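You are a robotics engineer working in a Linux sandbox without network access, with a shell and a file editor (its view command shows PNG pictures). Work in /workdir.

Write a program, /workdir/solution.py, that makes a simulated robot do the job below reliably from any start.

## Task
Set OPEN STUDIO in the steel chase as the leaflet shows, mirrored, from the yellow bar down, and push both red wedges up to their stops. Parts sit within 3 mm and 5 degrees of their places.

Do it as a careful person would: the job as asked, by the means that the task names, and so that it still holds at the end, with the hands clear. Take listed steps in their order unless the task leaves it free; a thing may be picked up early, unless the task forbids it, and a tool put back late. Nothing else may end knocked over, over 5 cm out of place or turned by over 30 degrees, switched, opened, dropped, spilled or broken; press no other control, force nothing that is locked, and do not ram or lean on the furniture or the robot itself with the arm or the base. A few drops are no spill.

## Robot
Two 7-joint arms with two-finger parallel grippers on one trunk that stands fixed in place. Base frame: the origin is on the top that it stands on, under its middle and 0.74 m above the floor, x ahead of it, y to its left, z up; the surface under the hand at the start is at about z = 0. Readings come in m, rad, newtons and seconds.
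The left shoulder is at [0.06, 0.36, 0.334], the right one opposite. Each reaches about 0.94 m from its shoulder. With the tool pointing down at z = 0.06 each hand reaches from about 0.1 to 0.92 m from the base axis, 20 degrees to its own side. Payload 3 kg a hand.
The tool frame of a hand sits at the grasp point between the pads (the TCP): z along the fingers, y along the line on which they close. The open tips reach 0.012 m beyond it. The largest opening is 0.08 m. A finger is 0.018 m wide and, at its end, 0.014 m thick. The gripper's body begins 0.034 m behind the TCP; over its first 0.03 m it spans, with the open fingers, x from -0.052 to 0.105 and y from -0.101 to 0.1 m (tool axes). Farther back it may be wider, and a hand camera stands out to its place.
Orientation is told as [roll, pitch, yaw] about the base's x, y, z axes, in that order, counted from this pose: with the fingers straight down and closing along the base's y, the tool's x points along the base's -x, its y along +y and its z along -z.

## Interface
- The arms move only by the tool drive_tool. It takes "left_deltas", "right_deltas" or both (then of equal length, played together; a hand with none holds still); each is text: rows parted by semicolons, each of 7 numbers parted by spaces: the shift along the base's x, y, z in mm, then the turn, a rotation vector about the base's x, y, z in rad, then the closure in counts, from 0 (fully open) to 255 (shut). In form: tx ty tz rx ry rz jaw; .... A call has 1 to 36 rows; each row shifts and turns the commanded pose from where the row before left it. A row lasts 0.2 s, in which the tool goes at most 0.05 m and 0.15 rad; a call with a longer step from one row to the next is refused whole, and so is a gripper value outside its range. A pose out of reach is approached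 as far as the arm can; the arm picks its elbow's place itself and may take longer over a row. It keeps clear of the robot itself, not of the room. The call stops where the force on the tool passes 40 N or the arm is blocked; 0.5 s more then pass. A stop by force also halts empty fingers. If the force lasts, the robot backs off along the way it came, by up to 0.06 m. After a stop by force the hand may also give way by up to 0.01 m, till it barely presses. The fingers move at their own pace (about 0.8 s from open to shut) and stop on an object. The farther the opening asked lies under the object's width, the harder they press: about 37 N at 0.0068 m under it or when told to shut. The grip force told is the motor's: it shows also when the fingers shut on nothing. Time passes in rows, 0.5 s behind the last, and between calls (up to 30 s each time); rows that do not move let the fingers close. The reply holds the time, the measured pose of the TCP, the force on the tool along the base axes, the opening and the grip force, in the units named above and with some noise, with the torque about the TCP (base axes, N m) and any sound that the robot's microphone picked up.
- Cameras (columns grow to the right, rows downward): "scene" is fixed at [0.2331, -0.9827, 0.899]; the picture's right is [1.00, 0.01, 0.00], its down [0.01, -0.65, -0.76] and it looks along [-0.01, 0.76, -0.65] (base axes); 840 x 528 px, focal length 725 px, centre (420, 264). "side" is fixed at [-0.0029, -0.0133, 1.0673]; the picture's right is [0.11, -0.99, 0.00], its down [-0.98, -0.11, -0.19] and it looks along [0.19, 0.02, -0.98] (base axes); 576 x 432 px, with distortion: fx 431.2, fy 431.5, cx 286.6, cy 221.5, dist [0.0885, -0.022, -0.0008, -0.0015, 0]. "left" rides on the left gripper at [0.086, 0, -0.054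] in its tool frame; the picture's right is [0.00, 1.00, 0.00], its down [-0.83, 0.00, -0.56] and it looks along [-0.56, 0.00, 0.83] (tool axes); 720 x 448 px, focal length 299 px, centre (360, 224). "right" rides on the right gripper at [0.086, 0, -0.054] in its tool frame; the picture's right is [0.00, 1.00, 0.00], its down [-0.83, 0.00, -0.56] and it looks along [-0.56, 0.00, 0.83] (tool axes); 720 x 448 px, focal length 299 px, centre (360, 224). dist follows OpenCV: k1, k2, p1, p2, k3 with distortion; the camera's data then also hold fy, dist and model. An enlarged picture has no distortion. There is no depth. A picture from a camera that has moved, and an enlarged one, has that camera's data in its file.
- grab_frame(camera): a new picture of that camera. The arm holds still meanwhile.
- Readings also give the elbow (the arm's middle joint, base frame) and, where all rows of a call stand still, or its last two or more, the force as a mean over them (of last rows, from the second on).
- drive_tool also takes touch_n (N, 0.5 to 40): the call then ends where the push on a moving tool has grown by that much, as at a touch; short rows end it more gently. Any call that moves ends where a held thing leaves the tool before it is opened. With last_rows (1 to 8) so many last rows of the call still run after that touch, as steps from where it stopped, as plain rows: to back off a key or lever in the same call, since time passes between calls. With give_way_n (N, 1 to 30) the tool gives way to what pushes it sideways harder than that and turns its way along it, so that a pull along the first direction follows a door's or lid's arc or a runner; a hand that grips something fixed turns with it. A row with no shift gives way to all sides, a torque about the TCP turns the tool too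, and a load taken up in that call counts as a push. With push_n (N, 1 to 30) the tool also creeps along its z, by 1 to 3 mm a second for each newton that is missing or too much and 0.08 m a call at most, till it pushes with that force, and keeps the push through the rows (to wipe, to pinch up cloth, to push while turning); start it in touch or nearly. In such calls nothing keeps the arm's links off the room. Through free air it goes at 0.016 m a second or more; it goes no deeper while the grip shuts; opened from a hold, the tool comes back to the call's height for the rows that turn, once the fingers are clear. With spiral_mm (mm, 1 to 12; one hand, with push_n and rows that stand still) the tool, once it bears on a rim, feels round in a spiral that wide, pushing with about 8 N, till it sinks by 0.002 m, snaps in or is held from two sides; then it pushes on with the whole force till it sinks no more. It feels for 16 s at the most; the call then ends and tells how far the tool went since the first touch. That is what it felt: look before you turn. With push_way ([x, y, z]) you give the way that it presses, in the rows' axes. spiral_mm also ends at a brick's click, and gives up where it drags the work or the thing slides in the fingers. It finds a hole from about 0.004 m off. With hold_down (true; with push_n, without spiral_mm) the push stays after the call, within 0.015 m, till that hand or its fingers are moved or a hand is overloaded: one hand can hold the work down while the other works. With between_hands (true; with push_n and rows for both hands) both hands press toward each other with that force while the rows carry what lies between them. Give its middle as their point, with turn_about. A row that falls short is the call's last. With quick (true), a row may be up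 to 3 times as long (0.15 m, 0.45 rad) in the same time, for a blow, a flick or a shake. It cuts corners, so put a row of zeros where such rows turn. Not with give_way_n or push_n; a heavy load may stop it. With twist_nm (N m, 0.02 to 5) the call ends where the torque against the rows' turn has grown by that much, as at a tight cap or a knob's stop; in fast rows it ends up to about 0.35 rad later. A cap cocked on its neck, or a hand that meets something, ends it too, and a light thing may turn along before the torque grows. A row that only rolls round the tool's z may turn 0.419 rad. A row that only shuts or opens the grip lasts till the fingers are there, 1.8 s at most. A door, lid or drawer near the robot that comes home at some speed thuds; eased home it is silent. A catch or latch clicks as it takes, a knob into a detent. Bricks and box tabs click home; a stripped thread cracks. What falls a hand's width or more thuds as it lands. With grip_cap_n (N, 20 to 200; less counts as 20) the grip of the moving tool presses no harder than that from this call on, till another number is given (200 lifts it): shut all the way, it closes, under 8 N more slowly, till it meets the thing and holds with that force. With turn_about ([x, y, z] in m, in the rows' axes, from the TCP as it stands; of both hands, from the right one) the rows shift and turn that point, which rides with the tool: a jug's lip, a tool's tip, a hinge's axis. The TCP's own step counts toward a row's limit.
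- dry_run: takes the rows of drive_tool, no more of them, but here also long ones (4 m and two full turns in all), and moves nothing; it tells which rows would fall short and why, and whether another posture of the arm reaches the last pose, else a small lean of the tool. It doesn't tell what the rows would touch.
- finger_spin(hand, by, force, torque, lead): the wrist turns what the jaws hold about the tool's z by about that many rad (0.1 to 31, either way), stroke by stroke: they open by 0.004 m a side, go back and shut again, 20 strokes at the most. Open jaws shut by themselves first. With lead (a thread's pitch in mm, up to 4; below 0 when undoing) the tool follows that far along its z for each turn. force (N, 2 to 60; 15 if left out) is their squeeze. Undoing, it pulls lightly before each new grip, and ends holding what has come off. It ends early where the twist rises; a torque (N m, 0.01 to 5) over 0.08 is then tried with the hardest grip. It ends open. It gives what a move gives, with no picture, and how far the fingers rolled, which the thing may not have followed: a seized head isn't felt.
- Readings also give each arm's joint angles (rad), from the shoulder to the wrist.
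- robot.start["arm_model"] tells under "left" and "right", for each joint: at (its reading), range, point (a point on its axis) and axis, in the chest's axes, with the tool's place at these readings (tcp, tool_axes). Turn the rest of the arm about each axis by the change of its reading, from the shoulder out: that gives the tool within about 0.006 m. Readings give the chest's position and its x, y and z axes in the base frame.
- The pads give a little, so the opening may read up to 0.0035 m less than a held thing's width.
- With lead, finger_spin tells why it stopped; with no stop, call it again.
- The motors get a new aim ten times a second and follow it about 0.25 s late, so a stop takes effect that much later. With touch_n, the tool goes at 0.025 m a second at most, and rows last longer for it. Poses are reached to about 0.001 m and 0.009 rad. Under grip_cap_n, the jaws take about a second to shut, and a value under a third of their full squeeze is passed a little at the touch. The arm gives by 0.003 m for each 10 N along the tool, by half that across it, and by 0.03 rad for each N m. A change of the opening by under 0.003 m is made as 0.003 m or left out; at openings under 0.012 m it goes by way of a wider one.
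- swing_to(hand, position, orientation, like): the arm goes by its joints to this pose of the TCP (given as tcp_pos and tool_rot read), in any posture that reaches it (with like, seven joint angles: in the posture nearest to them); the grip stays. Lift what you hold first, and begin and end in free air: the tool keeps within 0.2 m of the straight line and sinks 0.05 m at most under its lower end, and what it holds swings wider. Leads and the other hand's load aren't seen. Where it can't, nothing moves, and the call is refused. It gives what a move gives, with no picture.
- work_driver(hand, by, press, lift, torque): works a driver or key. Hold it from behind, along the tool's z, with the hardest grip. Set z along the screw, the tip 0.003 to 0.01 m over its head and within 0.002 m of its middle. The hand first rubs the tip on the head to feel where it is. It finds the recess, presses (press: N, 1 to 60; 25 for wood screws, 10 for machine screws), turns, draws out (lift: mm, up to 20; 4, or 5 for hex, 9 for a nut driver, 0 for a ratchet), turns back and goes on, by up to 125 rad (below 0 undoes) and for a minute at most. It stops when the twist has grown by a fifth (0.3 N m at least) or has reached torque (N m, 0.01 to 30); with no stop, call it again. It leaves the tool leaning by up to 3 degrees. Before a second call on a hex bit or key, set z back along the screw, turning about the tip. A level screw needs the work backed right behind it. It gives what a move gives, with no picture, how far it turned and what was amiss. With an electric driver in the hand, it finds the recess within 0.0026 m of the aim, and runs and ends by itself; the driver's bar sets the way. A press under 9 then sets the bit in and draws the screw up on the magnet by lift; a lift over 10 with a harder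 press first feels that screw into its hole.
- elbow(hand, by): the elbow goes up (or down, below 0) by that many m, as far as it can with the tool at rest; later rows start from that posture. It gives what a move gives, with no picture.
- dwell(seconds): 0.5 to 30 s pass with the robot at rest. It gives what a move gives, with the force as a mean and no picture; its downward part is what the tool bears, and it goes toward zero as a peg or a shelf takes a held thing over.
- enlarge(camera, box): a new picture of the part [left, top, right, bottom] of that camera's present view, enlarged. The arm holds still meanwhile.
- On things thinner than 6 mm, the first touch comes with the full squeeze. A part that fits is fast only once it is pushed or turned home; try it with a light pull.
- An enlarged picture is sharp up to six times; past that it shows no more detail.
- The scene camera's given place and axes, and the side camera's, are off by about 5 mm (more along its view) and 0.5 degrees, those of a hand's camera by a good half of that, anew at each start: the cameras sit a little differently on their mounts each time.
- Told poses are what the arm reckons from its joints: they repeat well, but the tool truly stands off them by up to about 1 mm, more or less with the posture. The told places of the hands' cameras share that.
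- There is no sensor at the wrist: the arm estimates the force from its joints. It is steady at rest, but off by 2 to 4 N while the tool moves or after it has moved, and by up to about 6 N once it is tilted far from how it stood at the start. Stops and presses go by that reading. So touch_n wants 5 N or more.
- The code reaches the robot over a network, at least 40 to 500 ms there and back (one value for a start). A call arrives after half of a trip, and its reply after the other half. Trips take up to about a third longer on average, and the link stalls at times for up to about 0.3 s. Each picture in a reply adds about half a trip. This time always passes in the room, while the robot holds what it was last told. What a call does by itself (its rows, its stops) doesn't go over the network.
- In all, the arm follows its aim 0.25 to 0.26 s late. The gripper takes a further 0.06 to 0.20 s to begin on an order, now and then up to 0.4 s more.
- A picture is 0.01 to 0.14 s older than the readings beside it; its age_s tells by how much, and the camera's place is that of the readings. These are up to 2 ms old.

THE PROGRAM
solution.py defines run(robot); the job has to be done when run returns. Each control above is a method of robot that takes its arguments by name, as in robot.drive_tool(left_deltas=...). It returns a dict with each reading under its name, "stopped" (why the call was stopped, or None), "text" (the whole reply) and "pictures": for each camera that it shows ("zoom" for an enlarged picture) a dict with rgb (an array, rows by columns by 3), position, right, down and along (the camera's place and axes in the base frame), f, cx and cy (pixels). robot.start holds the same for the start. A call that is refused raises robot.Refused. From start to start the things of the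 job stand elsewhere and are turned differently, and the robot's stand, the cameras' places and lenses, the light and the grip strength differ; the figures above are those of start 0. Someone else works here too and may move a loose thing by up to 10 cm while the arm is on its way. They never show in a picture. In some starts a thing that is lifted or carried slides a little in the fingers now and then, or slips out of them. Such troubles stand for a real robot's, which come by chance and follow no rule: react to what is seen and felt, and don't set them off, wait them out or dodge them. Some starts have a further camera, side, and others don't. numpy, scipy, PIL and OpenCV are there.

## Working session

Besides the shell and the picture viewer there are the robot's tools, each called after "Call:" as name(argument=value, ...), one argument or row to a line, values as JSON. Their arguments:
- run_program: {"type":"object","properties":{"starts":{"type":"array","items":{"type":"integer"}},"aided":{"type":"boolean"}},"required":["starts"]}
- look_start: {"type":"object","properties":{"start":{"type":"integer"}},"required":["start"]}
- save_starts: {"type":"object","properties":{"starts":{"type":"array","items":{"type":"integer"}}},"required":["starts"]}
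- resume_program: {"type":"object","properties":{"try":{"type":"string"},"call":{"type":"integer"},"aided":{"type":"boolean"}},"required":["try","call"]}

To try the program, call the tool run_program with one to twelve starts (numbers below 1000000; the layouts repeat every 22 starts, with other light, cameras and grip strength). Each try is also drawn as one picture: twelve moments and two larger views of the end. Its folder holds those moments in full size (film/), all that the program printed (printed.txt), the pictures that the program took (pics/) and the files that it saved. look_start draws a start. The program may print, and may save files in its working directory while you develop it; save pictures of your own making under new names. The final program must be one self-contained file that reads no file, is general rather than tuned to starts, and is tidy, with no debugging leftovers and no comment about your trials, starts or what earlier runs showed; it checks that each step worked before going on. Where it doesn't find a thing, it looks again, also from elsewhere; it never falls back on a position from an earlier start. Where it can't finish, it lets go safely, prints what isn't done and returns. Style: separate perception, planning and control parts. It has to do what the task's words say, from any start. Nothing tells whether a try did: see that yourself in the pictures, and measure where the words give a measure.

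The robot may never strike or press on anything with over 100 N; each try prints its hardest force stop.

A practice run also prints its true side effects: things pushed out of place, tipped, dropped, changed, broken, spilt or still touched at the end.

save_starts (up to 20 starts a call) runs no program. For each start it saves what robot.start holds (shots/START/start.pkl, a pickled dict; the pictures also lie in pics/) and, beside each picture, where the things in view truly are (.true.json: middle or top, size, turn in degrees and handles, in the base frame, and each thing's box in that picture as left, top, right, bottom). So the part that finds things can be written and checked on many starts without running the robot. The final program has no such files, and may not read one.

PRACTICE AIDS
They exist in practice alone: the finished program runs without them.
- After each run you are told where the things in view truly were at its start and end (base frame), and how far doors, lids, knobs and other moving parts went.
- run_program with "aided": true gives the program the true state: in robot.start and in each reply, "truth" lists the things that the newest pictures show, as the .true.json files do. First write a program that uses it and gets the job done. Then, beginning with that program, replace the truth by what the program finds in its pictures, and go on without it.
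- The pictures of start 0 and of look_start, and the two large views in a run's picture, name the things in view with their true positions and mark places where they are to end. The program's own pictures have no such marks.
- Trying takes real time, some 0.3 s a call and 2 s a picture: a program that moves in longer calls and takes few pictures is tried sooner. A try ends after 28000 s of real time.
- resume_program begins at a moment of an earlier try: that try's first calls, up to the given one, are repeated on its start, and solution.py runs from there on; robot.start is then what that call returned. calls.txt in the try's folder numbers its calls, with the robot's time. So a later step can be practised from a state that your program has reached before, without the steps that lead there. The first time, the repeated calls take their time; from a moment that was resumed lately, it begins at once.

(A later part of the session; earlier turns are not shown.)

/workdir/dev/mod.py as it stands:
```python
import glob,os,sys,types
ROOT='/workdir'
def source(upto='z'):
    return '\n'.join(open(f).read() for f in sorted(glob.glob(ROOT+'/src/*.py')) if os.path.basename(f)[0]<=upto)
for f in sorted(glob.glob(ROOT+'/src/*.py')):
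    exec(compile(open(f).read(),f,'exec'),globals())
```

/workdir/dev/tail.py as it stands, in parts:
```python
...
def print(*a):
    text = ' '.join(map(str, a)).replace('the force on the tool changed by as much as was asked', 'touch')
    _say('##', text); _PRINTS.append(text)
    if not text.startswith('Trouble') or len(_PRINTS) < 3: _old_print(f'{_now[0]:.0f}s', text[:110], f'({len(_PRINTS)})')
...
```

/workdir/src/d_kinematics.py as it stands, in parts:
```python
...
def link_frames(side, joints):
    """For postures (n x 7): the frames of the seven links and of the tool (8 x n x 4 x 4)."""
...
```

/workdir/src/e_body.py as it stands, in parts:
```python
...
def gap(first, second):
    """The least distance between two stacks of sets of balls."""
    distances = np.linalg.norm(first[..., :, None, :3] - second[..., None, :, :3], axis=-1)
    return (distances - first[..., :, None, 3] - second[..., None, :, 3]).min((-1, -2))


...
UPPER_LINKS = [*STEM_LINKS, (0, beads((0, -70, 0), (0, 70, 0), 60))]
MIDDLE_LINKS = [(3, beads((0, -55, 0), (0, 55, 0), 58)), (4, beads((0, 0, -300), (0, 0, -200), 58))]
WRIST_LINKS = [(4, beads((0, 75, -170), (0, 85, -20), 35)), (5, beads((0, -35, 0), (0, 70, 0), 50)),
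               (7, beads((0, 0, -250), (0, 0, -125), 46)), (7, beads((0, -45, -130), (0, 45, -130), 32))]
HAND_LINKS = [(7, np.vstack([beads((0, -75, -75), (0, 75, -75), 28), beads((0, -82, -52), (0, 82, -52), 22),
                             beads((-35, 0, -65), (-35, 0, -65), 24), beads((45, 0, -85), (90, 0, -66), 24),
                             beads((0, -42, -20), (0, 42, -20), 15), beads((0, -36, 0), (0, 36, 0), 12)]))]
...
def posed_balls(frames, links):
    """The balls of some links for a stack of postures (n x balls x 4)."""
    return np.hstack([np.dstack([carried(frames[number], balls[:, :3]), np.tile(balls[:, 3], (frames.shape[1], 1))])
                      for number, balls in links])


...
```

Call:
run_program(
  starts=[23,29,40,33],
  aided=true,
)

```text
start 23: the program ran to its end; ended at 948 s after 575 calls; force stops 0; side effects: none; picture: runs/019_start23/film.png
truly, at the start (base frame, m): spacing block middle [0.331, 0.025, 0.021], turned -127.0 degrees; letter o sort middle [0.285, 0.362, 0.024], turned 179.0 degrees; letter p sort middle [0.47, 0.434, 0.021], turned 86.0 degrees; letter e sort middle [0.13, 0.238, 0.012], turned 103.0 degrees; letter n sort middle [0.317, 0.49, 0.024], turned 179.0 degrees; spacing block middle [0.431, 0.203, 0.021], turned -170.0 degrees; letter s sort middle [0.444, 0.284, 0.024], turned 44.0 degrees; letter t sort middle [0.225, 0.531, 0.02], turned 163.0 degrees; letter u sort middle [0.307, 0.297, 0.024], turned -86.0 degrees; letter d sort middle [0.389, 0.358, 0.024], turned -89.0 degrees; letter i sort middle [0.154, 0.023, 0.006], turned -15.0 degrees; letter o sort middle [0.35, 0.419, 0.024], turned 49.0 degrees; reglet strip middle [0.133, -0.093, 0.008], turned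 75.0 degrees; stepped foot stick middle [0.328, -0.195, 0.019], turned 144.0 degrees; quoin wedge middle [0.476, -0.13, 0.018], turned 34.0 degrees; quoin wedge middle [0.441, -0.186, 0.023], turned 107.0 degrees
truly, at the end (base frame, m): spacing block middle [0.346, 0.092, 0.025], turned -90.0 degrees; letter o sort middle [0.346, 0.118, 0.028], turned -90.0 degrees; letter p sort middle [0.346, 0.147, 0.028], turned -90.0 degrees; letter e sort middle [0.346, 0.172, 0.028], turned -90.0 degrees; letter n sort middle [0.346, 0.2, 0.028], turned 90.0 degrees; spacing block middle [0.346, 0.227, 0.025], turned -90.0 degrees; letter s sort middle [0.286, 0.095, 0.028], turned 90.0 degrees; letter t sort middle [0.286, 0.122, 0.028], turned -90.0 degrees; letter u sort middle [0.286, 0.15, 0.028], turned -90.0 degrees; letter d sort middle [0.286, 0.18, 0.028], turned -90.0 degrees; letter i sort middle [0.286, 0.201, 0.028], turned 90.0 degrees; letter o sort middle [0.286, 0.224, 0.028], turned -90.0 degrees; reglet strip middle [0.316, 0.159, 0.024], turned 90.0 degrees; stepped foot stick middle [0.248, 0.159, 0.023], turned -90.0 degrees; quoin wedge middle [0.234, 0.113, 0.027], turned -90.0 degrees; quoin wedge middle [0.234, 0.192, 0.027], turned -90.0 degrees
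948s OPEN STUDIO is set and both wedges are at their stops. (1)

start 29: the program ran to its end; ended at 1456 s after 782 calls; force stops 1, the hardest at 40 N; side effects: none; picture: runs/019_start29/film.png
truly, at the start (base frame, m): spacing block middle [0.393, -0.169, 0.021], turned -178.0 degrees; letter o sort middle [0.373, 0.236, 0.024], turned -172.0 degrees; letter p sort middle [0.343, 0.451, 0.013], turned 1.0 degrees; letter e sort middle [0.122, 0.139, 0.012], turned -178.0 degrees; letter n sort middle [0.307, 0.38, 0.024], turned -92.0 degrees; spacing block middle [0.408, -0.084, 0.021], turned -159.0 degrees; letter s sort middle [0.458, 0.238, 0.024], turned -115.0 degrees; letter t sort middle [0.2, 0.427, 0.022], turned -148.0 degrees; letter u sort middle [0.459, 0.026, 0.024], turned -163.0 degrees; letter d sort middle [0.305, 0.193, 0.024], turned 117.0 degrees; letter i sort middle [0.157, 0.254, 0.006], turned 10.0 degrees; letter o sort middle [0.307, 0.319, 0.024], turned -87.0 degrees; reglet strip middle [0.123, -0.111, 0.008], turned 96.0 degrees; stepped foot stick middle [0.272, -0.18, 0.019], turned -90.0 degrees; quoin wedge middle [0.316, -0.267, 0.023], turned 96.0 degrees; quoin wedge middle [0.456, -0.191, 0.023], turned -128.0 degrees
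truly, at the end (base frame, m): spacing block middle [0.346, 0.127, 0.025], turned -90.0 degrees; letter o sort middle [0.346, 0.018, 0.028], turned 90.0 degrees; letter p sort middle [0.346, 0.046, 0.028], turned -90.0 degrees; letter e sort middle [0.346, 0.072, 0.028], turned -90.0 degrees; letter n sort middle [0.346, 0.1, 0.028], turned -90.0 degrees; spacing block middle [0.346, -0.009, 0.025], turned -90.0 degrees; letter s sort middle [0.286, -0.006, 0.028], turned -90.0 degrees; letter t sort middle [0.286, 0.022, 0.028], turned -90.0 degrees; letter u sort middle [0.286, 0.05, 0.028], turned -90.0 degrees; letter d sort middle [0.286, 0.079, 0.028], turned -90.0 degrees; letter i sort middle [0.286, 0.1, 0.028], turned 90.0 degrees; letter o sort middle [0.286, 0.122, 0.028], turned -90.0 degrees; reglet strip middle [0.316, 0.059, 0.024], turned 90.0 degrees; stepped foot stick middle [0.248, 0.059, 0.023], turned -90.0 degrees; quoin wedge middle [0.234, 0.092, 0.027], turned -90.0 degrees; quoin wedge middle [0.234, 0.013, 0.027], turned -90.0 degrees
718s Trouble: the right hand was stopped: stopped in row 5 (right hand): touch; trying again. (1)
1121s Trouble: the right hand was stopped: stopped in row 7 (right hand): the force on the tool passed its limit at  (2)
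1456s OPEN STUDIO is set and both wedges are at their stops. (4)

start 40: the program ran to its end; ended at 671 s after 398 calls; force stops 0; side effects: none; picture: runs/019_start40/film.png
truly, at the start (base frame, m): spacing block middle [0.304, 0.027, 0.021], turned -91.0 degrees; letter o sort middle [0.283, 0.296, 0.024], turned 3.0 degrees; letter p sort middle [0.469, 0.434, 0.021], turned -140.0 degrees; letter e sort middle [0.152, 0.207, 0.017], turned -127.0 degrees; letter n sort middle [0.295, 0.537, 0.019], turned 37.0 degrees; spacing block middle [0.344, 0.326, 0.021], turned -180.0 degrees; letter s sort middle [0.486, 0.184, 0.014], turned 57.0 degrees; letter t sort middle [0.151, 0.521, 0.014], turned -64.0 degrees; letter u sort middle [0.429, 0.053, 0.024], turned -102.0 degrees; letter d sort middle [0.473, 0.309, 0.02], turned -144.0 degrees; letter i sort middle [0.128, 0.445, 0.012], turned -83.0 degrees; letter o sort middle [0.357, 0.41, 0.024], turned -120.0 degrees; reglet strip middle [0.138, -0.115, 0.005], turned 115.0 degrees; stepped foot stick middle [0.272, -0.08, 0.019], turned -90.0 degrees; quoin wedge middle [0.329, -0.077, 0.023], turned -19.0 degrees; quoin wedge middle [0.456, -0.211, 0.019], turned 115.0 degrees
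truly, at the end (base frame, m): spacing block middle [0.346, 0.092, 0.025], turned -90.0 degrees; letter o sort middle [0.346, 0.118, 0.028], turned -90.0 degrees; letter p sort middle [0.346, 0.147, 0.028], turned -90.0 degrees; letter e sort middle [0.346, 0.172, 0.028], turned -90.0 degrees; letter n sort middle [0.346, 0.2, 0.028], turned -90.0 degrees; spacing block middle [0.346, 0.227, 0.025], turned 90.0 degrees; letter s sort middle [0.486, 0.184, 0.014], turned 57.0 degrees; letter t sort middle [0.151, 0.521, 0.014], turned -64.0 degrees; letter u sort middle [0.429, 0.053, 0.024], turned -102.0 degrees; letter d sort middle [0.474, 0.309, 0.019], turned -145.0 degrees; letter i sort middle [0.128, 0.445, 0.012], turned -83.0 degrees; letter o sort middle [0.357, 0.41, 0.024], turned -120.0 degrees; reglet strip middle [0.33, 0.021, 0.032], turned 87.0 degrees; stepped foot stick middle [0.272, -0.08, 0.019], turned -90.0 degrees; quoin wedge middle [0.329, -0.077, 0.023], turned -19.0 degrees; quoin wedge middle [0.457, -0.211, 0.019], turned 114.0 degrees
469s Trouble: the left hand stopped 6 mm and 1 degrees short; trying again. (1)
473s Trouble: the left hand stopped 48 mm and 8 degrees short; trying again. (2)
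626s Giving up: the work doesn't get on. (43)
671s Not in place: reglet, S, T, U, D, I, O, foot stick, wedge, wedge. (44)

start 33: the program ran to its end; ended at 933 s after 594 calls; force stops 0; side effects: none; picture: runs/019_start33/film.png
truly, at the start (base frame, m): spacing block middle [0.356, -0.024, 0.021], turned -10.0 degrees; letter o sort middle [0.307, 0.358, 0.024], turned -91.0 degrees; letter p sort middle [0.373, 0.538, 0.018], turned -125.0 degrees; letter e sort middle [0.216, 0.54, 0.018], turned 55.0 degrees; letter n sort middle [0.295, 0.487, 0.024], turned 18.0 degrees; spacing block middle [0.423, 0.178, 0.021], turned -108.0 degrees; letter s sort middle [0.438, 0.239, 0.024], turned 68.0 degrees; letter t sort middle [0.228, 0.369, 0.024], turned -68.0 degrees; letter u sort middle [0.491, 0.311, 0.015], turned 158.0 degrees; letter d sort middle [0.394, 0.389, 0.024], turned -24.0 degrees; letter i sort middle [0.184, 0.053, 0.024], turned 6.0 degrees; letter o sort middle [0.307, 0.419, 0.024], turned -87.0 degrees; reglet strip middle [0.175, -0.131, 0.019], turned -168.0 degrees; stepped foot stick middle [0.457, -0.15, 0.019], turned -175.0 degrees; quoin wedge middle [0.335, -0.114, 0.023], turned 131.0 degrees; quoin wedge middle [0.395, -0.227, 0.014], turned 8.0 degrees
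truly, at the end (base frame, m): spacing block middle [0.346, 0.092, 0.025], turned -90.0 degrees; letter o sort middle [0.346, 0.118, 0.028], turned -90.0 degrees; letter p sort middle [0.346, 0.147, 0.028], turned -90.0 degrees; letter e sort middle [0.346, 0.172, 0.028], turned -90.0 degrees; letter n sort middle [0.346, 0.2, 0.028], turned -90.0 degrees; spacing block middle [0.346, 0.227, 0.025], turned -90.0 degrees; letter s sort middle [0.286, 0.095, 0.028], turned 90.0 degrees; letter t sort middle [0.286, 0.122, 0.028], turned -90.0 degrees; letter u sort middle [0.286, 0.15, 0.028], turned -90.0 degrees; letter d sort middle [0.286, 0.18, 0.028], turned -90.0 degrees; letter i sort middle [0.286, 0.201, 0.028], turned -90.0 degrees; letter o sort middle [0.286, 0.223, 0.028], turned 90.0 degrees; reglet strip middle [0.316, 0.159, 0.024], turned -90.0 degrees; stepped foot stick middle [0.248, 0.159, 0.023], turned -90.0 degrees; quoin wedge middle [0.233, 0.113, 0.027], turned -90.0 degrees; quoin wedge middle [0.233, 0.192, 0.027], turned -90.0 degrees
932s OPEN STUDIO is set and both wedges are at their stops. (1)
```

```bash
cd /workdir; cat /tmp/detect.txt | cut -c1-200; grep -n "PICK reglet" runs/019_start40/trace.txt | head -1; awk '/PICK reglet/{f=1} f' runs/019_start40/trace.txt | cut -c1-200 | head -32
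```

```text
0 23s ?2 BAD T->P? e1.8 t90/90 dy54; BAD wedge->wedge e2.0 t21/158 dy-7
1 25s ?2 
2 21s ?0 
3 23s ?1 
4 21s ?0 
5 24s ?1 BAD wedge->wedge e2.8 t0/180 dy-7
6 28s ?0 
7 26s ?2 
8 76s ?1 
9 83s ?1 
10 45s ?2 BAD T->E? e2.3 t90/90 dy16
11 33s ?1 BAD U->H? e0.6 t90/90 dy-171
12 27s ?0 
13 28s ?0 
14 24s ?0 
15 25s ?1 
16 21s ?1 BAD U->H? e0.5 t90/90 dy-171
17 24s ?2 
18 29s ?2 BAD S->U? e0.5 t90/90 dy-29; BAD T->P? e1.9 t90/90 dy-120
19 26s ?0 
20 30s ?1 
21 23s ?1 BAD O->N? e0.9 t90/90 dy32
58:   396 c228 PICK reglet [138 -115 5] left lay cost 4.3 tilt 0/0 w16 [20.5 -11.2 0.0]
   396 c228 PICK reglet [138 -115 5] left lay cost 4.3 tilt 0/0 w16 [20.5 -11.2 0.0]
   409 c234    refit reg e0.99 f0.98 l0.00 lean 0 [-0.3 0.1 0.2] | true reglet s [-0 0 -0] t90
   419 c239    picked 14.9
   421 c241    in hand [0.0 0.6 0.1][0.1 -0.3 -0.1] 0.92
   430 c246    refit reg e0.99 f1.00 l0.00 lean 0 [0.1 0.0 -0.0] | true reglet s [0 -1 -1] t90
   430 c246 PICK reglet [379 -61 16] left relay cost 3.5 tilt 0/45 w16 [-61.5 -11.2 0.0]
   436 c249    refit reg e0.97 f1.00 l0.00 lean 0 [0.0 0.3 0.0] | true reglet s [0 -1 -1] t90
   445 c254    picked 15.1
   447 c256    in hand [-0.1 0.2 -0.2][0.0 0.4 0.1] 0.94
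   466 c266 REFUSED swing_to it found no way there; nothing moved
   469 c267 ## Trouble: the left hand stopped 6 mm and 1 degrees short; trying again.
   469 c268 REFUSED swing_to it found no way there; nothing moved
   472 c270 REFUSED swing_to it found no way there; nothing moved
   473 c271 ## Trouble: the left hand stopped 48 mm and 8 degrees short; trying again.
   473 c272 REFUSED swing_to it found no way there; nothing moved
   477 c274 REFUSED swing_to it found no way there; nothing moved
   478 c275 ## Trouble: the left hand stopped 48 mm and 8 degrees short; trying again.
   478 c276 REFUSED swing_to it found no way there; nothing moved
   481 c278 REFUSED swing_to it found no way there; nothing moved
   482 c279 ## Trouble: the left hand stopped 48 mm and 8 degrees short; trying again.
   482 c280 REFUSED swing_to it found no way there; nothing moved
   486 c282 REFUSED swing_to it found no way there; nothing moved
   487 c283 ## Trouble: the left hand stopped 48 mm and 8 degrees short; trying again.
   487 c284 REFUSED swing_to it found no way there; nothing moved
   490 c286 REFUSED swing_to it found no way there; nothing moved
   491 c287 ## Trouble: the left hand stopped 48 mm and 8 degrees short; trying again.
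   491 c288 REFUSED swing_to it found no way there; nothing moved
   494 c290 REFUSED swing_to it found no way there; nothing moved
   496 c291 ## Trouble: the left hand stopped 48 mm and 8 degrees short; trying again.
   496 c292 REFUSED swing_to it found no way there; nothing moved
   499 c293 ## Trouble: the left hand stopped 4 mm and 0 degrees short; trying again.
   499 c294 REFUSED swing_to it found no way there; nothing moved
```

```bash
cd /workdir && grep -v "in hand\|refit\|picked\|  push\|     ->" runs/019_start29/trace.txt | cut -c1-210
```

```text
    36 c22  SEARCH wed wed I? E T O L H S U O D N foo spa spa reg P? [-1.5 1.5 7.9 1.3 -0.8 8.5] [0.8 -1.3 -0.8 -4.6 -0.1 -3.8]
    36 c22  inspect I [159 252 6] [0.9 -0.5 -0.0]
    74 c25  inspect P [342 448 13] [-0.4 -0.9 -0.0]
    83 c31  REFUSED swing_to it found no way there; nothing moved
    86 c33  REFUSED swing_to it found no way there; nothing moved
    90 c36  PICK spacing block [408 -85 20] left set cost 1.7 tilt 0/0 w50 [3.6 0.0 -8.7]
   119 c49     STOP drive_tool stopped in row 3 (left hand): touch of 3
   137 c62  PICK O [373 236 23] left set cost 1.5 tilt 0/0 w50 [0.0 0.0 4.9]
   161 c74     STOP drive_tool stopped in row 17 (left hand): touch of 17
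   178 c85     STOP drive_tool stopped in row 4 (left hand): touch of 9
   183 c86     STOP drive_tool stopped in row 19 (left hand): touch of 19
   187 c89  PICK P [344 451 13] left lay cost 2.4 tilt 50/33 w50 [10.0 0.0 7.7]
   204 c98  REFUSED swing_to it found no way there; nothing moved
   220 c105 PICK P [380 239 23] left set cost 1.8 tilt 0/0 w50 [-0.0 0.0 8.4]
   264 c128    STOP drive_tool stopped in row 9 (left hand): touch of 9
   278 c140 PICK E [122 139 12] right set cost 2.1 tilt 0/0 w50 [-3.9 0.0 8.4]
   328 c167 PICK N [307 380 22] right set cost 2.2 tilt 10/10 w50 [-0.5 0.0 8.3]
   370 c190    STOP drive_tool stopped in row 7 (right hand): touch of 9
   387 c203 PICK spacing block [393 -170 20] right set cost 2.7 tilt 0/0 w50 [0.0 0.0 -11.8]
   433 c230 PICK reglet [123 -111 8] left set cost 2.2 tilt 0/0 w10 [0.0 0.0 8.5]
   463 c245    STOP drive_tool stopped in row 17 (left hand): touch of 17
   464 c246    STOP drive_tool stopped in row 3 (left hand): touch of 3
   490 c263 PICK S [458 237 23] left set cost 1.8 tilt 10/10 w50 [0.5 0.0 11.8]
   532 c289 PICK T [200 427 20] left lay cost 3.6 tilt 48/30 w50 [-1.4 0.0 14.9]
   562 c304 PICK T [380 220 23] left set cost 1.8 tilt 0/0 w50 [-0.0 0.0 8.4]
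   589 c316    STOP drive_tool stopped in row 17 (left hand): touch of 17
   614 c330 PICK U [459 25 24] right set cost 0.8 tilt 1/0 w50 [0.0 0.0 4.9]
   657 c356 PICK D [305 193 23] right set cost 1.1 tilt 0/0 w50 [-0.0 0.0 4.9]
   701 c382 DRAG I [159 253 6]
   714 c385    STOP drive_tool stopped in row 9 (right hand): touch of 17
   716 c386    STOP drive_tool stopped in row 5 (right hand): touch of 13
   718 c387 ## Trouble: the right hand was stopped: stopped in row 5 (right hand): touch; trying again.
   726 c393 LOOKED missing: [] [] 
   726 c393 DRAG I [159 252 6]
   745 c399    -> True [122 187 6]
   758 c406 LOOKED missing: [] [] 
   758 c406 PICK I [131 208 6] right lay cost 3.3 tilt 10/10 w50 [12.2 0.0 -1.7]
   771 c411    REPLAN 79.9
   771 c411 PICK I [134 207 6] right lay cost 2.4 tilt 10/10 w50 [12.2 0.0 -0.8]
   796 c425 PICK I [341 200 17] right lay cost 4.7 tilt 10/10 w50 [12.2 0.0 -0.8]
   824 c440 PICK I [380 200 17] right lay cost 7.2 tilt 10/10 w50 [12.2 0.0 -0.8]
   852 c455 PICK I [339 199 17] right lay cost 9.7 tilt 10/10 w50 [12.2 0.0 -0.8]
   880 c470 PICK I [379 199 17] right lay cost 12.2 tilt 10/10 w50 [12.2 0.0 -0.8]
   908 c485 PICK I [340 199 17] right lay cost 14.7 tilt 10/10 w50 [12.2 0.0 -0.8]
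   936 c500 PICK I [379 199 17] right lay cost 17.2 tilt 10/10 w50 [12.2 0.0 -0.8]
   964 c515 PICK I [341 199 17] right lay cost 19.7 tilt 10/10 w50 [12.2 0.0 -0.8]
   991 c530 PICK I [380 198 17] right lay cost 22.2 tilt 10/10 w50 [12.2 0.0 -0.8]
  1016 c542    STOP drive_tool stopped in row 16 (right hand): touch of 16
  1019 c545 PICK I [341 200 17] right lay cost 24.7 tilt 10/10 w50 [12.2 0.0 -0.8]
  1047 c560 PICK I [380 200 17] right lay cost 27.2 tilt 10/10 w50 [12.2 0.0 -0.8]
  1074 c575 PICK I [341 199 17] right lay cost 29.7 tilt 10/10 w50 [12.2 0.0 -0.8]
  1102 c590 DRAG I [381 200 17]
  1117 c594    STOP drive_tool stopped in row 17 (right hand): touch of 17
  1119 c595    STOP drive_tool stopped in row 7 (right hand): the force on the tool passed its limit at 40 N (the readings are from after the stop) of 10
  1121 c596 ## Trouble: the right hand was stopped: stopped in row 7 (right hand): the force on the tool passed its limit at 40 N (the readings are from after the stop); trying again.
  1132 c602 LOOKED missing: [] [] 
  1150 c612 PICK I [383 201 17] right lay cost 32.4 tilt 0/0 w23 [12.2 -0.0 0.0]
  1160 c615    REPLAN 79.9
  1160 c615 PICK I [383 202 17] right lay cost 4.4 tilt 30/53 w50 [11.9 0.0 7.0]
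  1190 c630 PICK I [379 -180 22] right set cost 1.8 tilt 0/0 w12 [0.0 -21.4 8.4]
  1235 c656 PICK O [251 243 23] right set cost 0.7 tilt 0/0 w50 [0.0 0.0 4.9]
  1281 c683 PICK foot stick [271 -181 18] left set cost 3.5 tilt 0/0 w14 [-7.2 -14.5 10.6]
  1314 c701 ## Trouble: the foot stick in the chase isn't where it was; trying again.
  1322 c706 LOOKED missing: [] [] 
  1338 c716 PICK wedge [456 -192 24] left set cost 2.7 tilt 2/0 w36 [0.0 -2.3 17.2]
  1380 c741 PICK wedge [315 -268 22] left set cost 3.5 tilt 0/0 w36 [0.0 -2.3 17.2]
  1452 c781 LOOKED missing: [] [] sp[-0.4 0.2]-0.0 O[-0.6 0.1]0.1 P[-0.6 0.1]-0.2 E[-0.7 0.1]0.3 N[-0.8 0.0]0.2 sp[-1.0 -0.0]-0.0 re[0.0 0.1]0.0 S[-0.5 -0.3]0.4 T[-0.6 -0.6]-0.2 U[-0.7 -0.4]0.0 D[-0.7 -0.5]0.2 
  1456 c782 ## OPEN STUDIO is set and both wedges are at their stops.
  1456 c782 END sp[-0.4 0.2]-0.0 O[-0.6 0.1]0.1 P[-0.6 0.1]-0.2 E[-0.7 0.1]0.3 N[-0.8 0.0]0.2 sp[-1.0 -0.0]-0.0 re[0.0 0.1]0.0 S[-0.5 -0.3]0.4 T[-0.6 -0.6]-0.2 U[-0.7 -0.4]0.0 D[-0.7 -0.5]0.2 I[-0.8 -0.7]-0.3 O
```

```bash
cd /workdir && python3 dev/calls.py 019_start40 254:276 -j | cut -c1-330
```

```text
254 swing_to l [262.4  49.3 208. ] [ 45.   0. -60.] like [0.99, -0.18, 0.3, 2.68, -0.84, 1.05, 0.83] -> [261.8  48.7 208.4] F[-1.  -1.5 -4. ] w15.1  q[0.98, -0.19, 0.31, 2.68, -0.84, 1.05, 0.82]
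255 pic left
256 drive_tool r n1 d[0. 0. 0.] r[0. 0. 0.] j185  -> [ 441.6 -593.4  331.3] F[-0.1 -1.5  0.8] w22.1  q[-0.55, -0.3, 0.0, 2.4, -0.0, 1.04, -0.55]
257 swing_to r [355.6 -38.9 269. ] [ 45.   0. 120.] like [0.48, 0.23, 0.29, 1.95, 0.12, 1.74, -1.34] -> [356.1 -39.8 268.5] F[-1.8 -3.4  2.7] w22.1  q[0.44, 0.24, 0.32, 1.94, 0.11, 1.74, -1.33]
258 drive_tool r n3 d[ -0.8  -0.9 -40. ] r[0.3 0.3 0. ] j185  -> [354.9 -40.4 228.9] F[-0.2 -2.   3.8] w22.1  q[0.44, 0.28, 0.32, 1.99, 0.1, 1.64, -1.34]
259 drive_tool r n18 d[-21.4 -12.4 -24.7] r[0. 0. 0.] j185 T -> [333.7 -52.7 204. ] F[ 1.3 -3.2  3.7] w22.1  q[0.44, 0.26, 0.33, 2.1, 0.11, 1.56, -1.35]
260 drive_tool r n1 d[0. 0. 0.] r[0. 0. 0.] j255  -> [333.7 -52.7 204.1] F[ 1.2 -3.2  3.8] w9.5  q[0.44, 0.26, 0.33, 2.1, 0.11, 1.56, -1.35]
261 drive_tool l n1 d[0. 0. 0.] r[0. 0. 0.] j0  -> [262.6  49.7 208.1] F[-2.3 -1.2 -3.4] w80.0  q[0.98, -0.19, 0.31, 2.68, -0.84, 1.05, 0.82]
262 drive_tool l n4 d[-39.5 -22.5  46.2] r[-0.   0.1  0. ] j0  -> [222.6  26.5 254.3] F[-0.2  0.6 -2.9] w80.0  q[1.05, -0.26, 0.38, 2.61, -0.69, 1.19, 0.75]
263 drive_tool r n6 d[21.7 11.8 65. ] r[-0.1 -0.3 -0.2] j255  -> [355.2 -40.3 268.2] F[-1.8 -3.5  2.7] w9.5  q[0.43, 0.23, 0.34, 1.95, 0.12, 1.73, -1.34]
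264 swing_to l [264.1  26.6 267.6] [ 44.9   0.1 -60.1] like [0.99, -0.26, 0.33, 2.58, -0.74, 1.16, 0.68] -> [264.   26.  267.4] F[-2.4 -1.9 -2.8] w80.0  q[1.0, -0.26, 0.32, 2.58, -0.74, 1.16, 0.68]
265 swing_to l [355.3 131.4 287.1] [ 34.5   6.5 -41.7] like [0.64, -0.37, 0.26, 2.6, -0.53, 1.16, 0.39] REFUSED it found no way there; nothing moved
266 drive_tool l n11 d[ 91.1 104.8  19.5] r[-1.6 11.9 19. ] j0  -> [352.1 126.  288.2] F[-5.7 -7.6 -1. ] w80.0  q[0.83, -0.35, 0.09, 2.59, -0.58, 1.2, 0.44]
267 swing_to l [354.5 125.7 291.6] [ 34.5   6.3 -42.5] like [0.87, -0.35, 0.05, 2.58, -0.6, 1.21, 0.44] REFUSED it found no way there; nothing moved
268 drive_tool l n11 d[ 2.4 -0.3  3.4] r[ 0.1 -0.  -0.1] j0  -> [352.2 126.  288.3] F[-5.6 -7.1 -0.7] w80.0  q[0.83, -0.35, 0.09, 2.59, -0.58, 1.2, 0.44]
269 swing_to l [365.4 171.3 296.5] [ 29.7   8.1 -36.6] like [0.74, -0.42, 0.05, 2.61, -0.51, 1.22, 0.35] REFUSED it found no way there; nothing moved
270 drive_tool l n11 d[10.9 45.6  4.9] r[-2.5  4.4  6.5] j0  -> [352.3 126.  288.3] F[-5.7 -7.  -0.8] w80.0  q[0.83, -0.35, 0.09, 2.59, -0.58, 1.2, 0.44]
271 swing_to l [354.4 125.9 291.6] [ 34.5   6.3 -42.3] like [0.86, -0.35, 0.06, 2.58, -0.59, 1.21, 0.44] REFUSED it found no way there; nothing moved
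272 drive_tool l n11 d[ 2.1 -0.1  3.3] r[ 0. -0.  0.] j0  -> [352.4 125.9 288.3] F[-5.6 -6.3 -0.7] w80.0  q[0.83, -0.35, 0.09, 2.59, -0.58, 1.2, 0.44]
273 swing_to l [365.3 171.5 296.5] [ 29.7   8.1 -36.5] like [0.73, -0.42, 0.05, 2.61, -0.51, 1.22, 0.35] REFUSED it found no way there; nothing moved
274 drive_tool l n11 d[10.9 45.6  4.9] r[-2.5  4.4  6.5] j0  -> [352.4 125.9 288.4] F[-5.8 -6.4 -0.7] w80.0  q[0.83, -0.35, 0.09, 2.59, -0.58, 1.2, 0.44]
275 swing_to l [354.4 125.9 291.6] [ 34.5   6.4 -42.4] like [0.87, -0.35, 0.05, 2.58, -0.6, 1.21, 0.44] REFUSED it found no way there; nothing moved
276 drive_tool l n11 d[ 2.  -0.   3.2] r[ 0.   0.1 -0. ] j0  -> [352.4 125.9 288.4] F[-5.5 -6.4 -0.7] w80.0  q[0.83, -0.35, 0.09, 2.59, -0.58, 1.2, 0.44]
```

View /workdir/runs/019_start40/film.png

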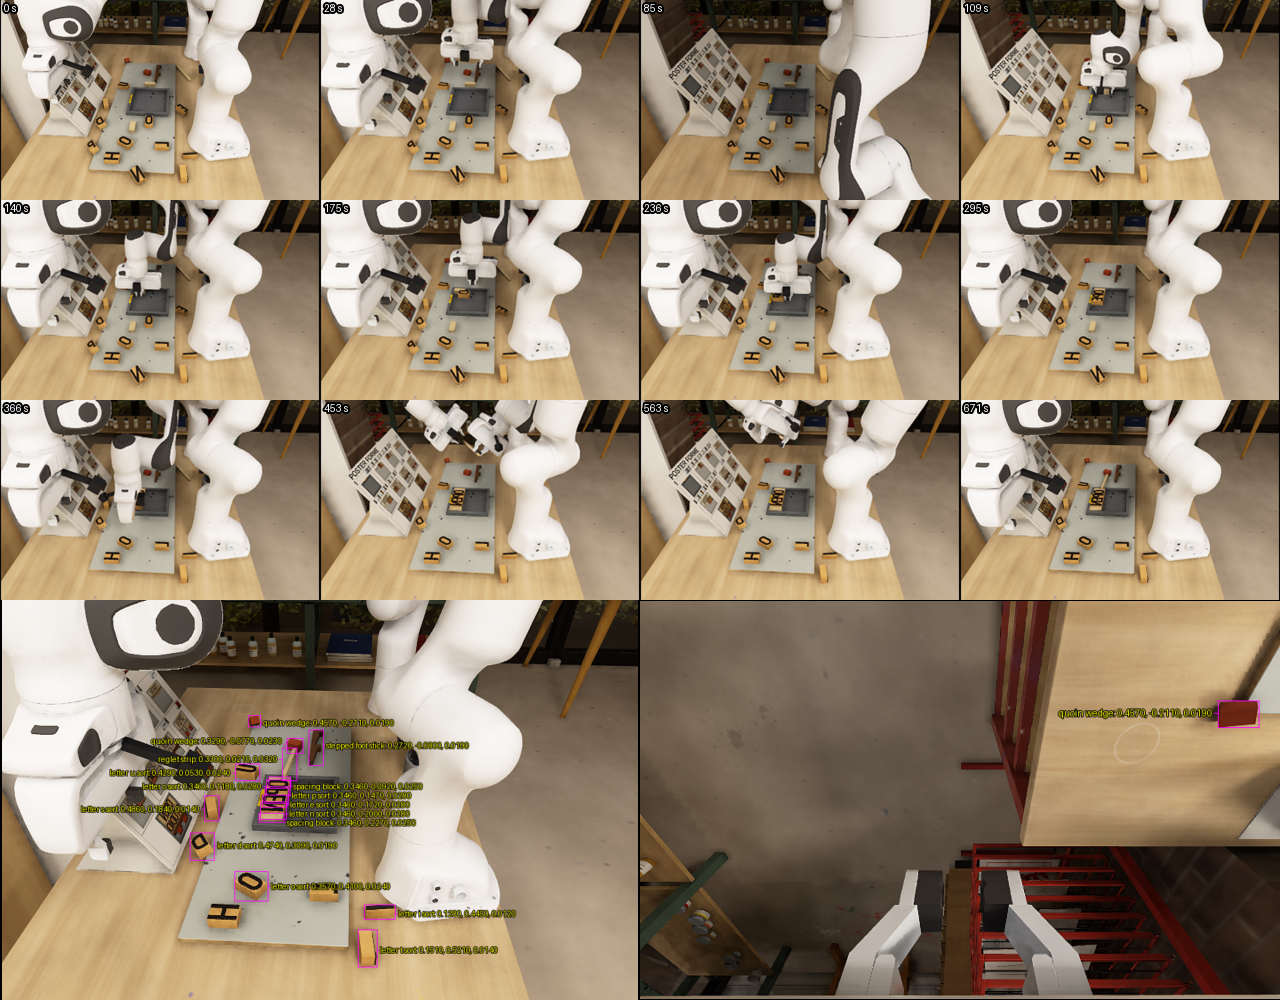

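```bash
cd /workdir && export OMP_NUM_THREADS=1; python3 dev/calls.py 019_start29 383:399 -j | cut -c1-200 | grep -v pic; echo; python3 dev/calls.py 019_start29 592:596 -j | cut -c1-200; cat > /tmp/a.py <<'E'
import sys; sys.path.insert(0,'/workdir/dev')
from mod import *
np.set_printoptions(precision=3,suppress=True,linewidth=200)
mine=MIDDLE_LINKS+WRIST_LINKS+HAND_LINKS
for ql,qr in (([0.83, -0.35, 0.09, 2.59, -0.58, 1.2, 0.44],[0.43, 0.23, 0.34, 1.95, 0.12, 1.73, -1.34]),([0.98, -0.19, 0.31, 2.68, -0.84, 1.05, 0.82],[0.44, 0.26, 0.33, 2.1, 0.11, 1.56, -1.35])):
    fl,fr=link_frames('left',ql),link_frames('right',qr)
    print((np.array([[gap(posed_balls(fl,[a])[0],posed_balls(fr,[b])[0]) for b in mine] for a in mine])*1000).round()[2:,2:])
    print('own',(np.array([[gap(posed_balls(fl,[a])[0],posed_balls(fl,[b])[0]) for b in UPPER_LINKS] for a in mine])*1000).round()[3:].min(0))
E
python3 /tmp/a.py
```

```text
383 drive_tool r n2 d[  0.   0. -30.] r[0. 0. 0.] j255  -> [161.3 251.6  62.6] F[ 0.4 -2.5 -1.7] w0.0  q[0.53, 0.86, 0.79, 2.0, 0.5, 0.45, 1.16]
384 drive_tool r n17 d[  0.   0. -38.] r[0. 0. 0.] j255 T -> [161.1 251.4  36.8] F[ 0.7 -2.3 -0.4] w0.0 STOP stopped in row 9 ( q[0.56, 0.92, 0.76, 1.98, 0.5, 0.42, 1.14]
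385 drive_tool r n13 d[  0.    0.  -12.2] r[0. 0. 0.] j255 T -> [160.9 251.5  36.5] F[ 0.9 -2.1  1.3] w0.0 STOP stopped in row 5 ( q[0.56, 0.92, 0.76, 1.98, 0.5, 0.42, 1.14]
386 drive_tool r n5 d[-0.2 -0.  56.1] r[-0.2 -0.4 -0.1] j255  -> [161.  250.9  91.8] F[ 1.3 -1.7 -1. ] w0.0  q[0.52, 0.79, 0.81, 2.03, 0.53, 0.48, 1.19]
387 swing_to r [239.7 299.3 161.6] [-17.2  42.9 -36.3] like [0.75, 0.8, 0.49, 1.51, 0.47, 1.14, 1.4] -> [239.4 299.5 161.4] F[ 0.4 -2.1 -2.2] w0.0  q[0.75, 0.8, 0.49, 1.51, 0.47, 1.14, 1.4]
388 swing_to r [223.1 308.9 172.4] [-29.4  30.6 -36. ] like [1.0, 0.92, 0.27, 1.15, 0.38, 1.52, 1.6] -> [223.4 308.3 171.8] F[ 1.5 -1.  -0.6] w0.0  q[1.0, 0.92, 0.28, 1.15, 0.38, 1.52, 1.6]
389 drive_tool r n1 d[0. 0. 0.] r[0. 0. 0.] j0  -> [223.2 308.3 172.6] F[ 0.9 -0.8 -1.1] w79.9  q[1.0, 0.91, 0.28, 1.15, 0.38, 1.52, 1.6]
391 swing_to r [223.1 196.2 172.4] [29.4 30.6 36. ] like [0.84, 0.44, 0.28, 1.96, 0.67, 1.07, 0.2] -> [223.2 195.4 171.6] F[ 1.1 -0.7 -0.1] w79.9  q[0.81, 0.44, 0.32, 1.97, 0.66, 1.06, 0.21]
393 drive_tool r n1 d[0. 0. 0.] r[0. 0. 0.] j255  -> [223.2 195.7 171.8] F[ 1.1 -0.6 -0.1] w0.0  q[0.81, 0.44, 0.32, 1.97, 0.66, 1.06, 0.21]
394 swing_to r [160.5 250.1  92.6] [  0.  45. -60.] like [1.1, 0.54, 0.3, 2.07, 1.69, 0.37, 0.78] -> [160.6 250.4  92.7] F[ 1.  -1.4 -0.6] w0.0  q[1.09, 0.55, 0.31, 2.07, 1.69, 0.37, 0.77]
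395 drive_tool r n2 d[  0.   0. -30.] r[0. 0. 0.] j255  -> [161.1 250.4  63.3] F[ 1.2 -2.3 -1.2] w0.0  q[1.09, 0.62, 0.31, 2.03, 1.75, 0.36, 0.68]
396 drive_tool r n17 d[  0.   0. -38.] r[0. 0. 0.] j255 T -> [160.9 250.1  26. ] F[ 0.4 -2.7  2.3] w0.0  q[1.09, 0.71, 0.3, 1.97, 1.81, 0.37, 0.58]
397 drive_tool r n20 d[-37.1 -65.   -0.1] r[ 0.1 -0.1  0.1] j255  -> [123.6 185.4  26.1] F[ 2.9 -1.   3.4] w0.0  q[1.08, 0.6, 0.32, 2.18, 2.08, 0.4, 0.33]
398 drive_tool r n6 d[ 0.2  0.3 68.1] r[ 0.  -0.1 -0. ] j255  -> [123.8 186.1  92.5] F[ 0.9 -2.8 -2.6] w0.0  q[1.04, 0.42, 0.39, 2.27, 1.93, 0.37, 0.55]
399 swing_to r [484.2 -79.3 252.1] [ 35.1  10.8 -14.3] like [-0.03, -0.08, 0.5, 2.45, 1.02, 0.73, 0.01] -> [484.  -79.5 252.3] F[ 1.3 -1.6 -0.1] w0.0  q[-0.01, -0.08, 0.48, 2.45, 1.02, 0.73, 0.01]


592 drive_tool r n2 d[  0.   0. -30.] r[0. 0. 0.] j255  -> [381.7 198.7  70.8] F[ 1.6 -0.4  0.7] w0.0  q[0.95, 0.66, 0.1, 1.83, -0.11, 0.65, -0.46]
593 drive_tool r n17 d[  0.   0. -38.] r[0. 0. 0.] j255 T -> [381.5 198.4  35.3] F[0.5 1.2 1.5] w0.0 STOP stopped in row 17  q[0.95, 0.74, 0.1, 1.81, -0.12, 0.6, -0.45]
594 drive_tool r n10 d[25.9 -1.8 -1.5] r[ 0.1 -0.1  0. ] j255  -> [387.6 197.1  35.4] F[0.2 0.5 1.7] w0.0 STOP stopped in row 7 ( q[0.94, 0.74, 0.1, 1.8, -0.12, 0.61, -0.46]
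595 drive_tool r n6 d[ 0.   0.  64.6] r[0. 0. 0.] j255  -> [387.2 197.1  99.9] F[ 1.3 -0.2  0.3] w0.0  q[0.92, 0.61, 0.12, 1.84, -0.1, 0.7, -0.46]
596 swing_to r [ 546.2 -225.9  256.7] [-1.5  0.9 45.2] like [0.65, -0.03, -0.37, 2.32, -0.06, 0.86, -0.47] -> [ 546.  -226.4  256.8] F[ 1.4  1.3 -0.4] w0.0  q[0.58, -0.04, -0.3, 2.32, -0.05, 0.86, -0.

[[ 47.  47. 145. 154. 176.]
 [ 17.  17. 117. 118. 127.]
 [  0.  16.  43.  42.  36.]
 [ 40.  23.  57.  55.  45.]
 [ 87.  63.  32.  49.  15.]]
own [215. 207. 205.]
[[ 58.  86. 184. 161. 149.]
 [ 55.  75. 161. 138. 121.]
 [139. 129. 132. 125.  78.]
 [111. 103. 128. 116.  84.]
 [ 92.  77.  79.  82.  59.]]
own [198. 197. 176.]
```

```bash
cd /workdir && export OMP_NUM_THREADS=1; cat dev/replay.py | head -50; python3 dev/calls.py 019_start29 380:386 -t | cut -c1-420
```

```text
import sys; sys.path.insert(0,'/workdir/dev')
from data import *
import types
KINDS={k.name:k for k in ALL_KINDS}
def load(run):
    R=pickle.load(open(glob.glob(f'/workdir/runs/{run}/rec.pkl')[0],'rb'))
    for n,kw,o in R['rec']:
        if isinstance(o,dict) and o.get('pictures'):
            for p in o['pictures'].values(): p['rgb']=cv2.imdecode(p['rgb'],1)
    return R
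def at(R,call,after=False):
    """compositor as it was just before (or, after=True, at the next snapshot after) the call of this index"""
    s=[s for s in R['snap'] if s['call']>call][0] if after else ([s for s in R['snap'] if s['call']<=call] or R['snap'][:1])[-1]
    c=Compositor(types.SimpleNamespace(start=R['start'])); b=c.bench=Bench.__new__(Bench)
    b.chase,b.slab,b.leaflets=Thing(CHASE,s['chase']),Thing(SLAB,s['slab']),[Thing(LEAFLET,l) for l in s['leaflets']]
    b.parts=[Thing(KINDS[k],p,[KINDS[x] for x in d[0]],d[1]) for k,p,d in s['parts']]
    for side,(e,g,t) in s['cams'].items(): c.hands.cameras[side]=Camera(e,g,t)
    c.load=s['load'] and Load(s['load'][0],Thing(KINDS[s['load'][1]],s['load'][2]),s['load'][3])
    c.hands.state,c.hands.jaws,c.unclear=s['state'],dict(s['jaws']),s['unclear']
    return c
def pics(R): return [i for i,(n,kw,o) in enumerate(R['rec']) if n=='enlarge']
def view(R,i,c):
    n,kw,o=R['rec'][i]; side=kw['camera']; h=Hands(types.SimpleNamespace(start=R['start']))
    h.state=next((x[2] for x in R['rec'][i::-1] if isinstance(x[2],dict) and 'time' in x[2] and f'{side}_tcp_pos' in x[2]),R['start'])
    v=View(o['pictures']['zoom'],c.hands.cameras[side],h.tool(side)[:3,3],h.opening(side)); v.rgb=o['pictures']['zoom']['rgb']; v.side=side
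    return v
def overlay(R,i,k=1.0):
    c=at(R,i,True); v=view(R,i,c); T=c.bench.parts+[c.bench.chase]; c0=at(R,i)
    if c0.load: T.append(Thing(c0.load.part.kind,v.tool@(c.load or c0.load).part.pose))
    im=draw(v,T,k,screens=T); cv2.putText(im,str(i),(4,18),0,0.6,(0,0,255),2); return im
if __name__=='__main__':
    R=load(sys.argv[1]); P=pics(R)
    sel=[max(p for p in P if p<=int(a)) for a in sys.argv[2:]]
    if sel: mont([overlay(R,i,1.0 if len(sel)>1 else 2) for i in sel],'/workdir/pics/a.png',2 if len(sel)>1 else 1)
    else: print(P)
380 drive_tool r n5 d[ 0.5  0.2 64.6] r[0. 0. 0.] j255  -> [244.8  78.1 107.7] F[ 1.9 -1.2  0.2] w0.0 
time: 701.3
left_tcp_pos: [0.4405, 0.5932, 0.3309]
left_tool_rot: [0.0, -0.002, 0.002]
left_ft_force: [2.2, 0.6, -0.5]
left_wrist_torque: [-0.1, 0.19, -0.05]
left_grip_width: 0.0551
left_gripper_force: 0.1
left_joint angles: [-0.548, -0.302, -0.002, 2.402, 0.002, 1.04, -0.548]
left_elbow: [0.047, 0.3519, 0.66]
right_tcp_pos: [0.2448, 0.0781, 0.1077]
right_tool_rot: [0.0, 0.0, -1.578]
right_ft_force: [1.9, -1.2, 0.2]
right_wrist_torque: [0.16, 0.33, 0.0]
right_grip_width: 0.0
right_gripper_force: 28.7
right_joint angles: [0.457, 0.279, 0.665, 2.47, -0.375, 0.48, -3.264]
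right_elbow: [0.171, -0.248, 0.6199]
right joints allow a turn about the tool's z of: [5.76, -0.873]
chest position: [-0.0001, -0.0001, 0.334]
chest axes: [[1.0, 0.0, 0.0], [0.0, 1.0, 0.0], [0.0, 0.0, 1.0]]
381 pic right
382 swing_to r [161.1 251.5  92.6] [  0.  45. -30.] like [0.49, 0.81, 0.84, 2.03, 0.49, 0.48, 1.21] -> [161.  251.4  92. ] F[ 1.6 -2.4 -1.1] w0.0 
time: 710.1
left_tcp_pos: [0.4405, 0.5934, 0.331]
left_tool_rot: [0.0, -0.002, 0.002]
left_ft_force: [1.9, 0.8, -0.6]
left_wrist_torque: [-0.12, 0.17, -0.05]
left_grip_width: 0.0551
left_gripper_force: 0.1
left_joint angles: [-0.548, -0.302, -0.002, 2.402, 0.0, 1.04, -0.548]
left_elbow: [0.047, 0.3519, 0.66]
right_tcp_pos: [0.161, 0.2514, 0.092]
right_tool_rot: [0.005, 0.784, -0.52]
right_ft_force: [1.6, -2.4, -1.1]
right_wrist_torque: [0.06, 0.12, -0.02]
right_grip_width: 0.0
right_gripper_force: 29.1
right_joint angles: [0.504, 0.796, 0.82, 2.033, 0.518, 0.48, 1.19]
right_elbow: [0.263, -0.179, 0.5151]
chest position: [-0.0001, -0.0001, 0.334]
chest axes: [[1.0, 0.0, 0.0], [0.0, 1.0, 0.0], [0.0, 0.0, 1.0]]
383 drive_tool r n2 d[  0.   0. -30.] r[0. 0. 0.] j255  -> [161.3 251.6  62.6] F[ 0.4 -2.5 -1.7] w0.0 
time: 711.3
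left_tcp_pos: [0.4405, 0.5933, 0.331]
left_tool_rot: [0.0, -0.002, 0.002]
left_ft_force: [1.9, 0.9, -0.4]
left_wrist_torque: [-0.15, 0.17, -0.08]
left_grip_width: 0.0551
left_gripper_force: 0.1
left_joint angles: [-0.548, -0.302, -0.002, 2.402, 0.0, 1.04, -0.548]
left_elbow: [0.047, 0.3519, 0.66]
right_tcp_pos: [0.1613, 0.2516, 0.0626]
right_tool_rot: [0.002, 0.785, -0.518]
right_ft_force: [0.4, -2.5, -1.7]
right_wrist_torque: [0.05, 0.19, 0.08]
right_grip_width: 0.0
right_gripper_force: 28.6
right_joint angles: [0.531, 0.864, 0.791, 2.005, 0.504, 0.452, 1.159]
right_elbow: [0.2699, -0.1691, 0.4949]
right joints allow a turn about the tool's z of: [1.222, -4.363]
chest position: [-0.0001, -0.0001, 0.334]
chest axes: [[1.0, 0.0, 0.0], [0.0, 1.0, 0.0], [0.0, 0.0, 1.0]]
384 drive_tool r n17 d[  0.   0. -38.] r[0. 0. 0.] j255 T -> [161.1 251.4  36.8] F[ 0.7 -2.3 -0.4] w0.0 STOP stopped in row 9 (
time: 713.9
left_tcp_pos: [0.4405, 0.5934, 0.331]
left_tool_rot: [0.0, -0.002, 0.002]
left_ft_force: [2.0, 0.9, -0.4]
left_wrist_torque: [-0.15, 0.18, -0.07]
left_grip_width: 0.0551
left_gripper_force: 0.1
left_joint angles: [-0.548, -0.302, -0.002, 2.402, 0.0, 1.04, -0.548]
left_elbow: [0.047, 0.3519, 0.66]
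right_tcp_pos: [0.1611, 0.2514, 0.0368]
right_tool_rot: [0.002, 0.78, -0.522]
right_ft_force: [0.7, -2.3, -0.4]
right_wrist_torque: [0.07, 0.08, 0.04]
right_grip_width: 0.0
right_gripper_force: 29.1
right_joint angles: [0.555, 0.92, 0.764, 1.981, 0.497, 0.424, 1.138]
right_elbow: [0.2742, -0.1601, 0.4781]
right joints allow a turn about the tool's z of: [1.222, -1.047]
chest position: [-0.0001, -0.0001, 0.334]
chest axes: [[1.0, 0.0, 0.0], [0.0, 1.0, 0.0], [0.0, 0.0, 1.0]]
stopped in row 9 (right hand): the force on the tool changed by as much as was asked; the commanded pose now lies on the row's line, as far along as the tool got
385 drive_tool r n13 d[  0.    0.  -12.2] r[0. 0. 0.] j255 T -> [160.9 251.5  36.5] F[ 0.9 -2.1  1.3] w0.0 STOP stopped in row 5 (
time: 715.7
left_tcp_pos: [0.4405, 0.5934, 0.331]
left_tool_rot: [0.0, -0.002, 0.002]
left_ft_force: [2.1, 0.6, -0.6]
left_wrist_torque: [-0.12, 0.19, -0.07]
left_grip_width: 0.0551
left_gripper_force: 0.0
left_joint angles: [-0.548, -0.302, -0.002, 2.402, 0.0, 1.04, -0.548]
left_elbow: [0.047, 0.3519, 0.66]
right_tcp_pos: [0.1609, 0.2515, 0.0365]
right_tool_rot: [0.0, 0.777, -0.525]
right_ft_force: [0.9, -2.1, 1.3]
right_wrist_torque: [0.06, 0.06, 0.01]
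right_grip_width: 0.0
right_gripper_force: 29.3
right_joint angles: [0.559, 0.918, 0.761, 1.983, 0.497, 0.421, 1.141]
right_elbow: [0.2729, -0.1589, 0.479]
right joints allow a turn about the tool's z of: [1.222, -1.047]
chest position: [-0.0001, -0.0001, 0.334]
chest axes: [[1.0, 0.0, 0.0], [0.0, 1.0, 0.0], [0.0, 0.0, 1.0]]
stopped in row 5 (right hand): the force on the tool changed by as much as was asked; the commanded pose now lies on the row's line, as far along as the tool got
386 drive_tool r n5 d[-0.2 -0.  56.1] r[-0.2 -0.4 -0.1] j255  -> [161.  250.9  91.8] F[ 1.3 -1.7 -1. ] w0.0 
time: 717.5
left_tcp_pos: [0.4405, 0.5934, 0.331]
left_tool_rot: [0.0, -0.002, 0.002]
left_ft_force: [2.1, 0.7, -0.4]
left_wrist_torque: [-0.13, 0.18, -0.07]
left_grip_width: 0.0551
left_gripper_force: 0.0
left_joint angles: [-0.548, -0.302, -0.002, 2.402, 0.002, 1.04, -0.548]
left_elbow: [0.047, 0.3519, 0.66]
right_tcp_pos: [0.161, 0.2509, 0.0918]
right_tool_rot: [-0.002, 0.78, -0.527]
right_ft_force: [1.3, -1.7, -1.0]
right_wrist_torque: [0.04, 0.21, 0.05]
right_grip_width: 0.0
right_gripper_force: 28.8
right_joint angles: [0.515, 0.787, 0.81, 2.033, 0.529, 0.485, 1.189]
right_elbow: [0.2609, -0.178, 0.5169]
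right joints allow a turn about the tool's z of: [1.047, -5.76]
chest position: [-0.0001, -0.0001, 0.334]
chest axes: [[1.0, 0.0, 0.0], [0.0, 1.0, 0.0], [0.0, 0.0, 1.0]]
```

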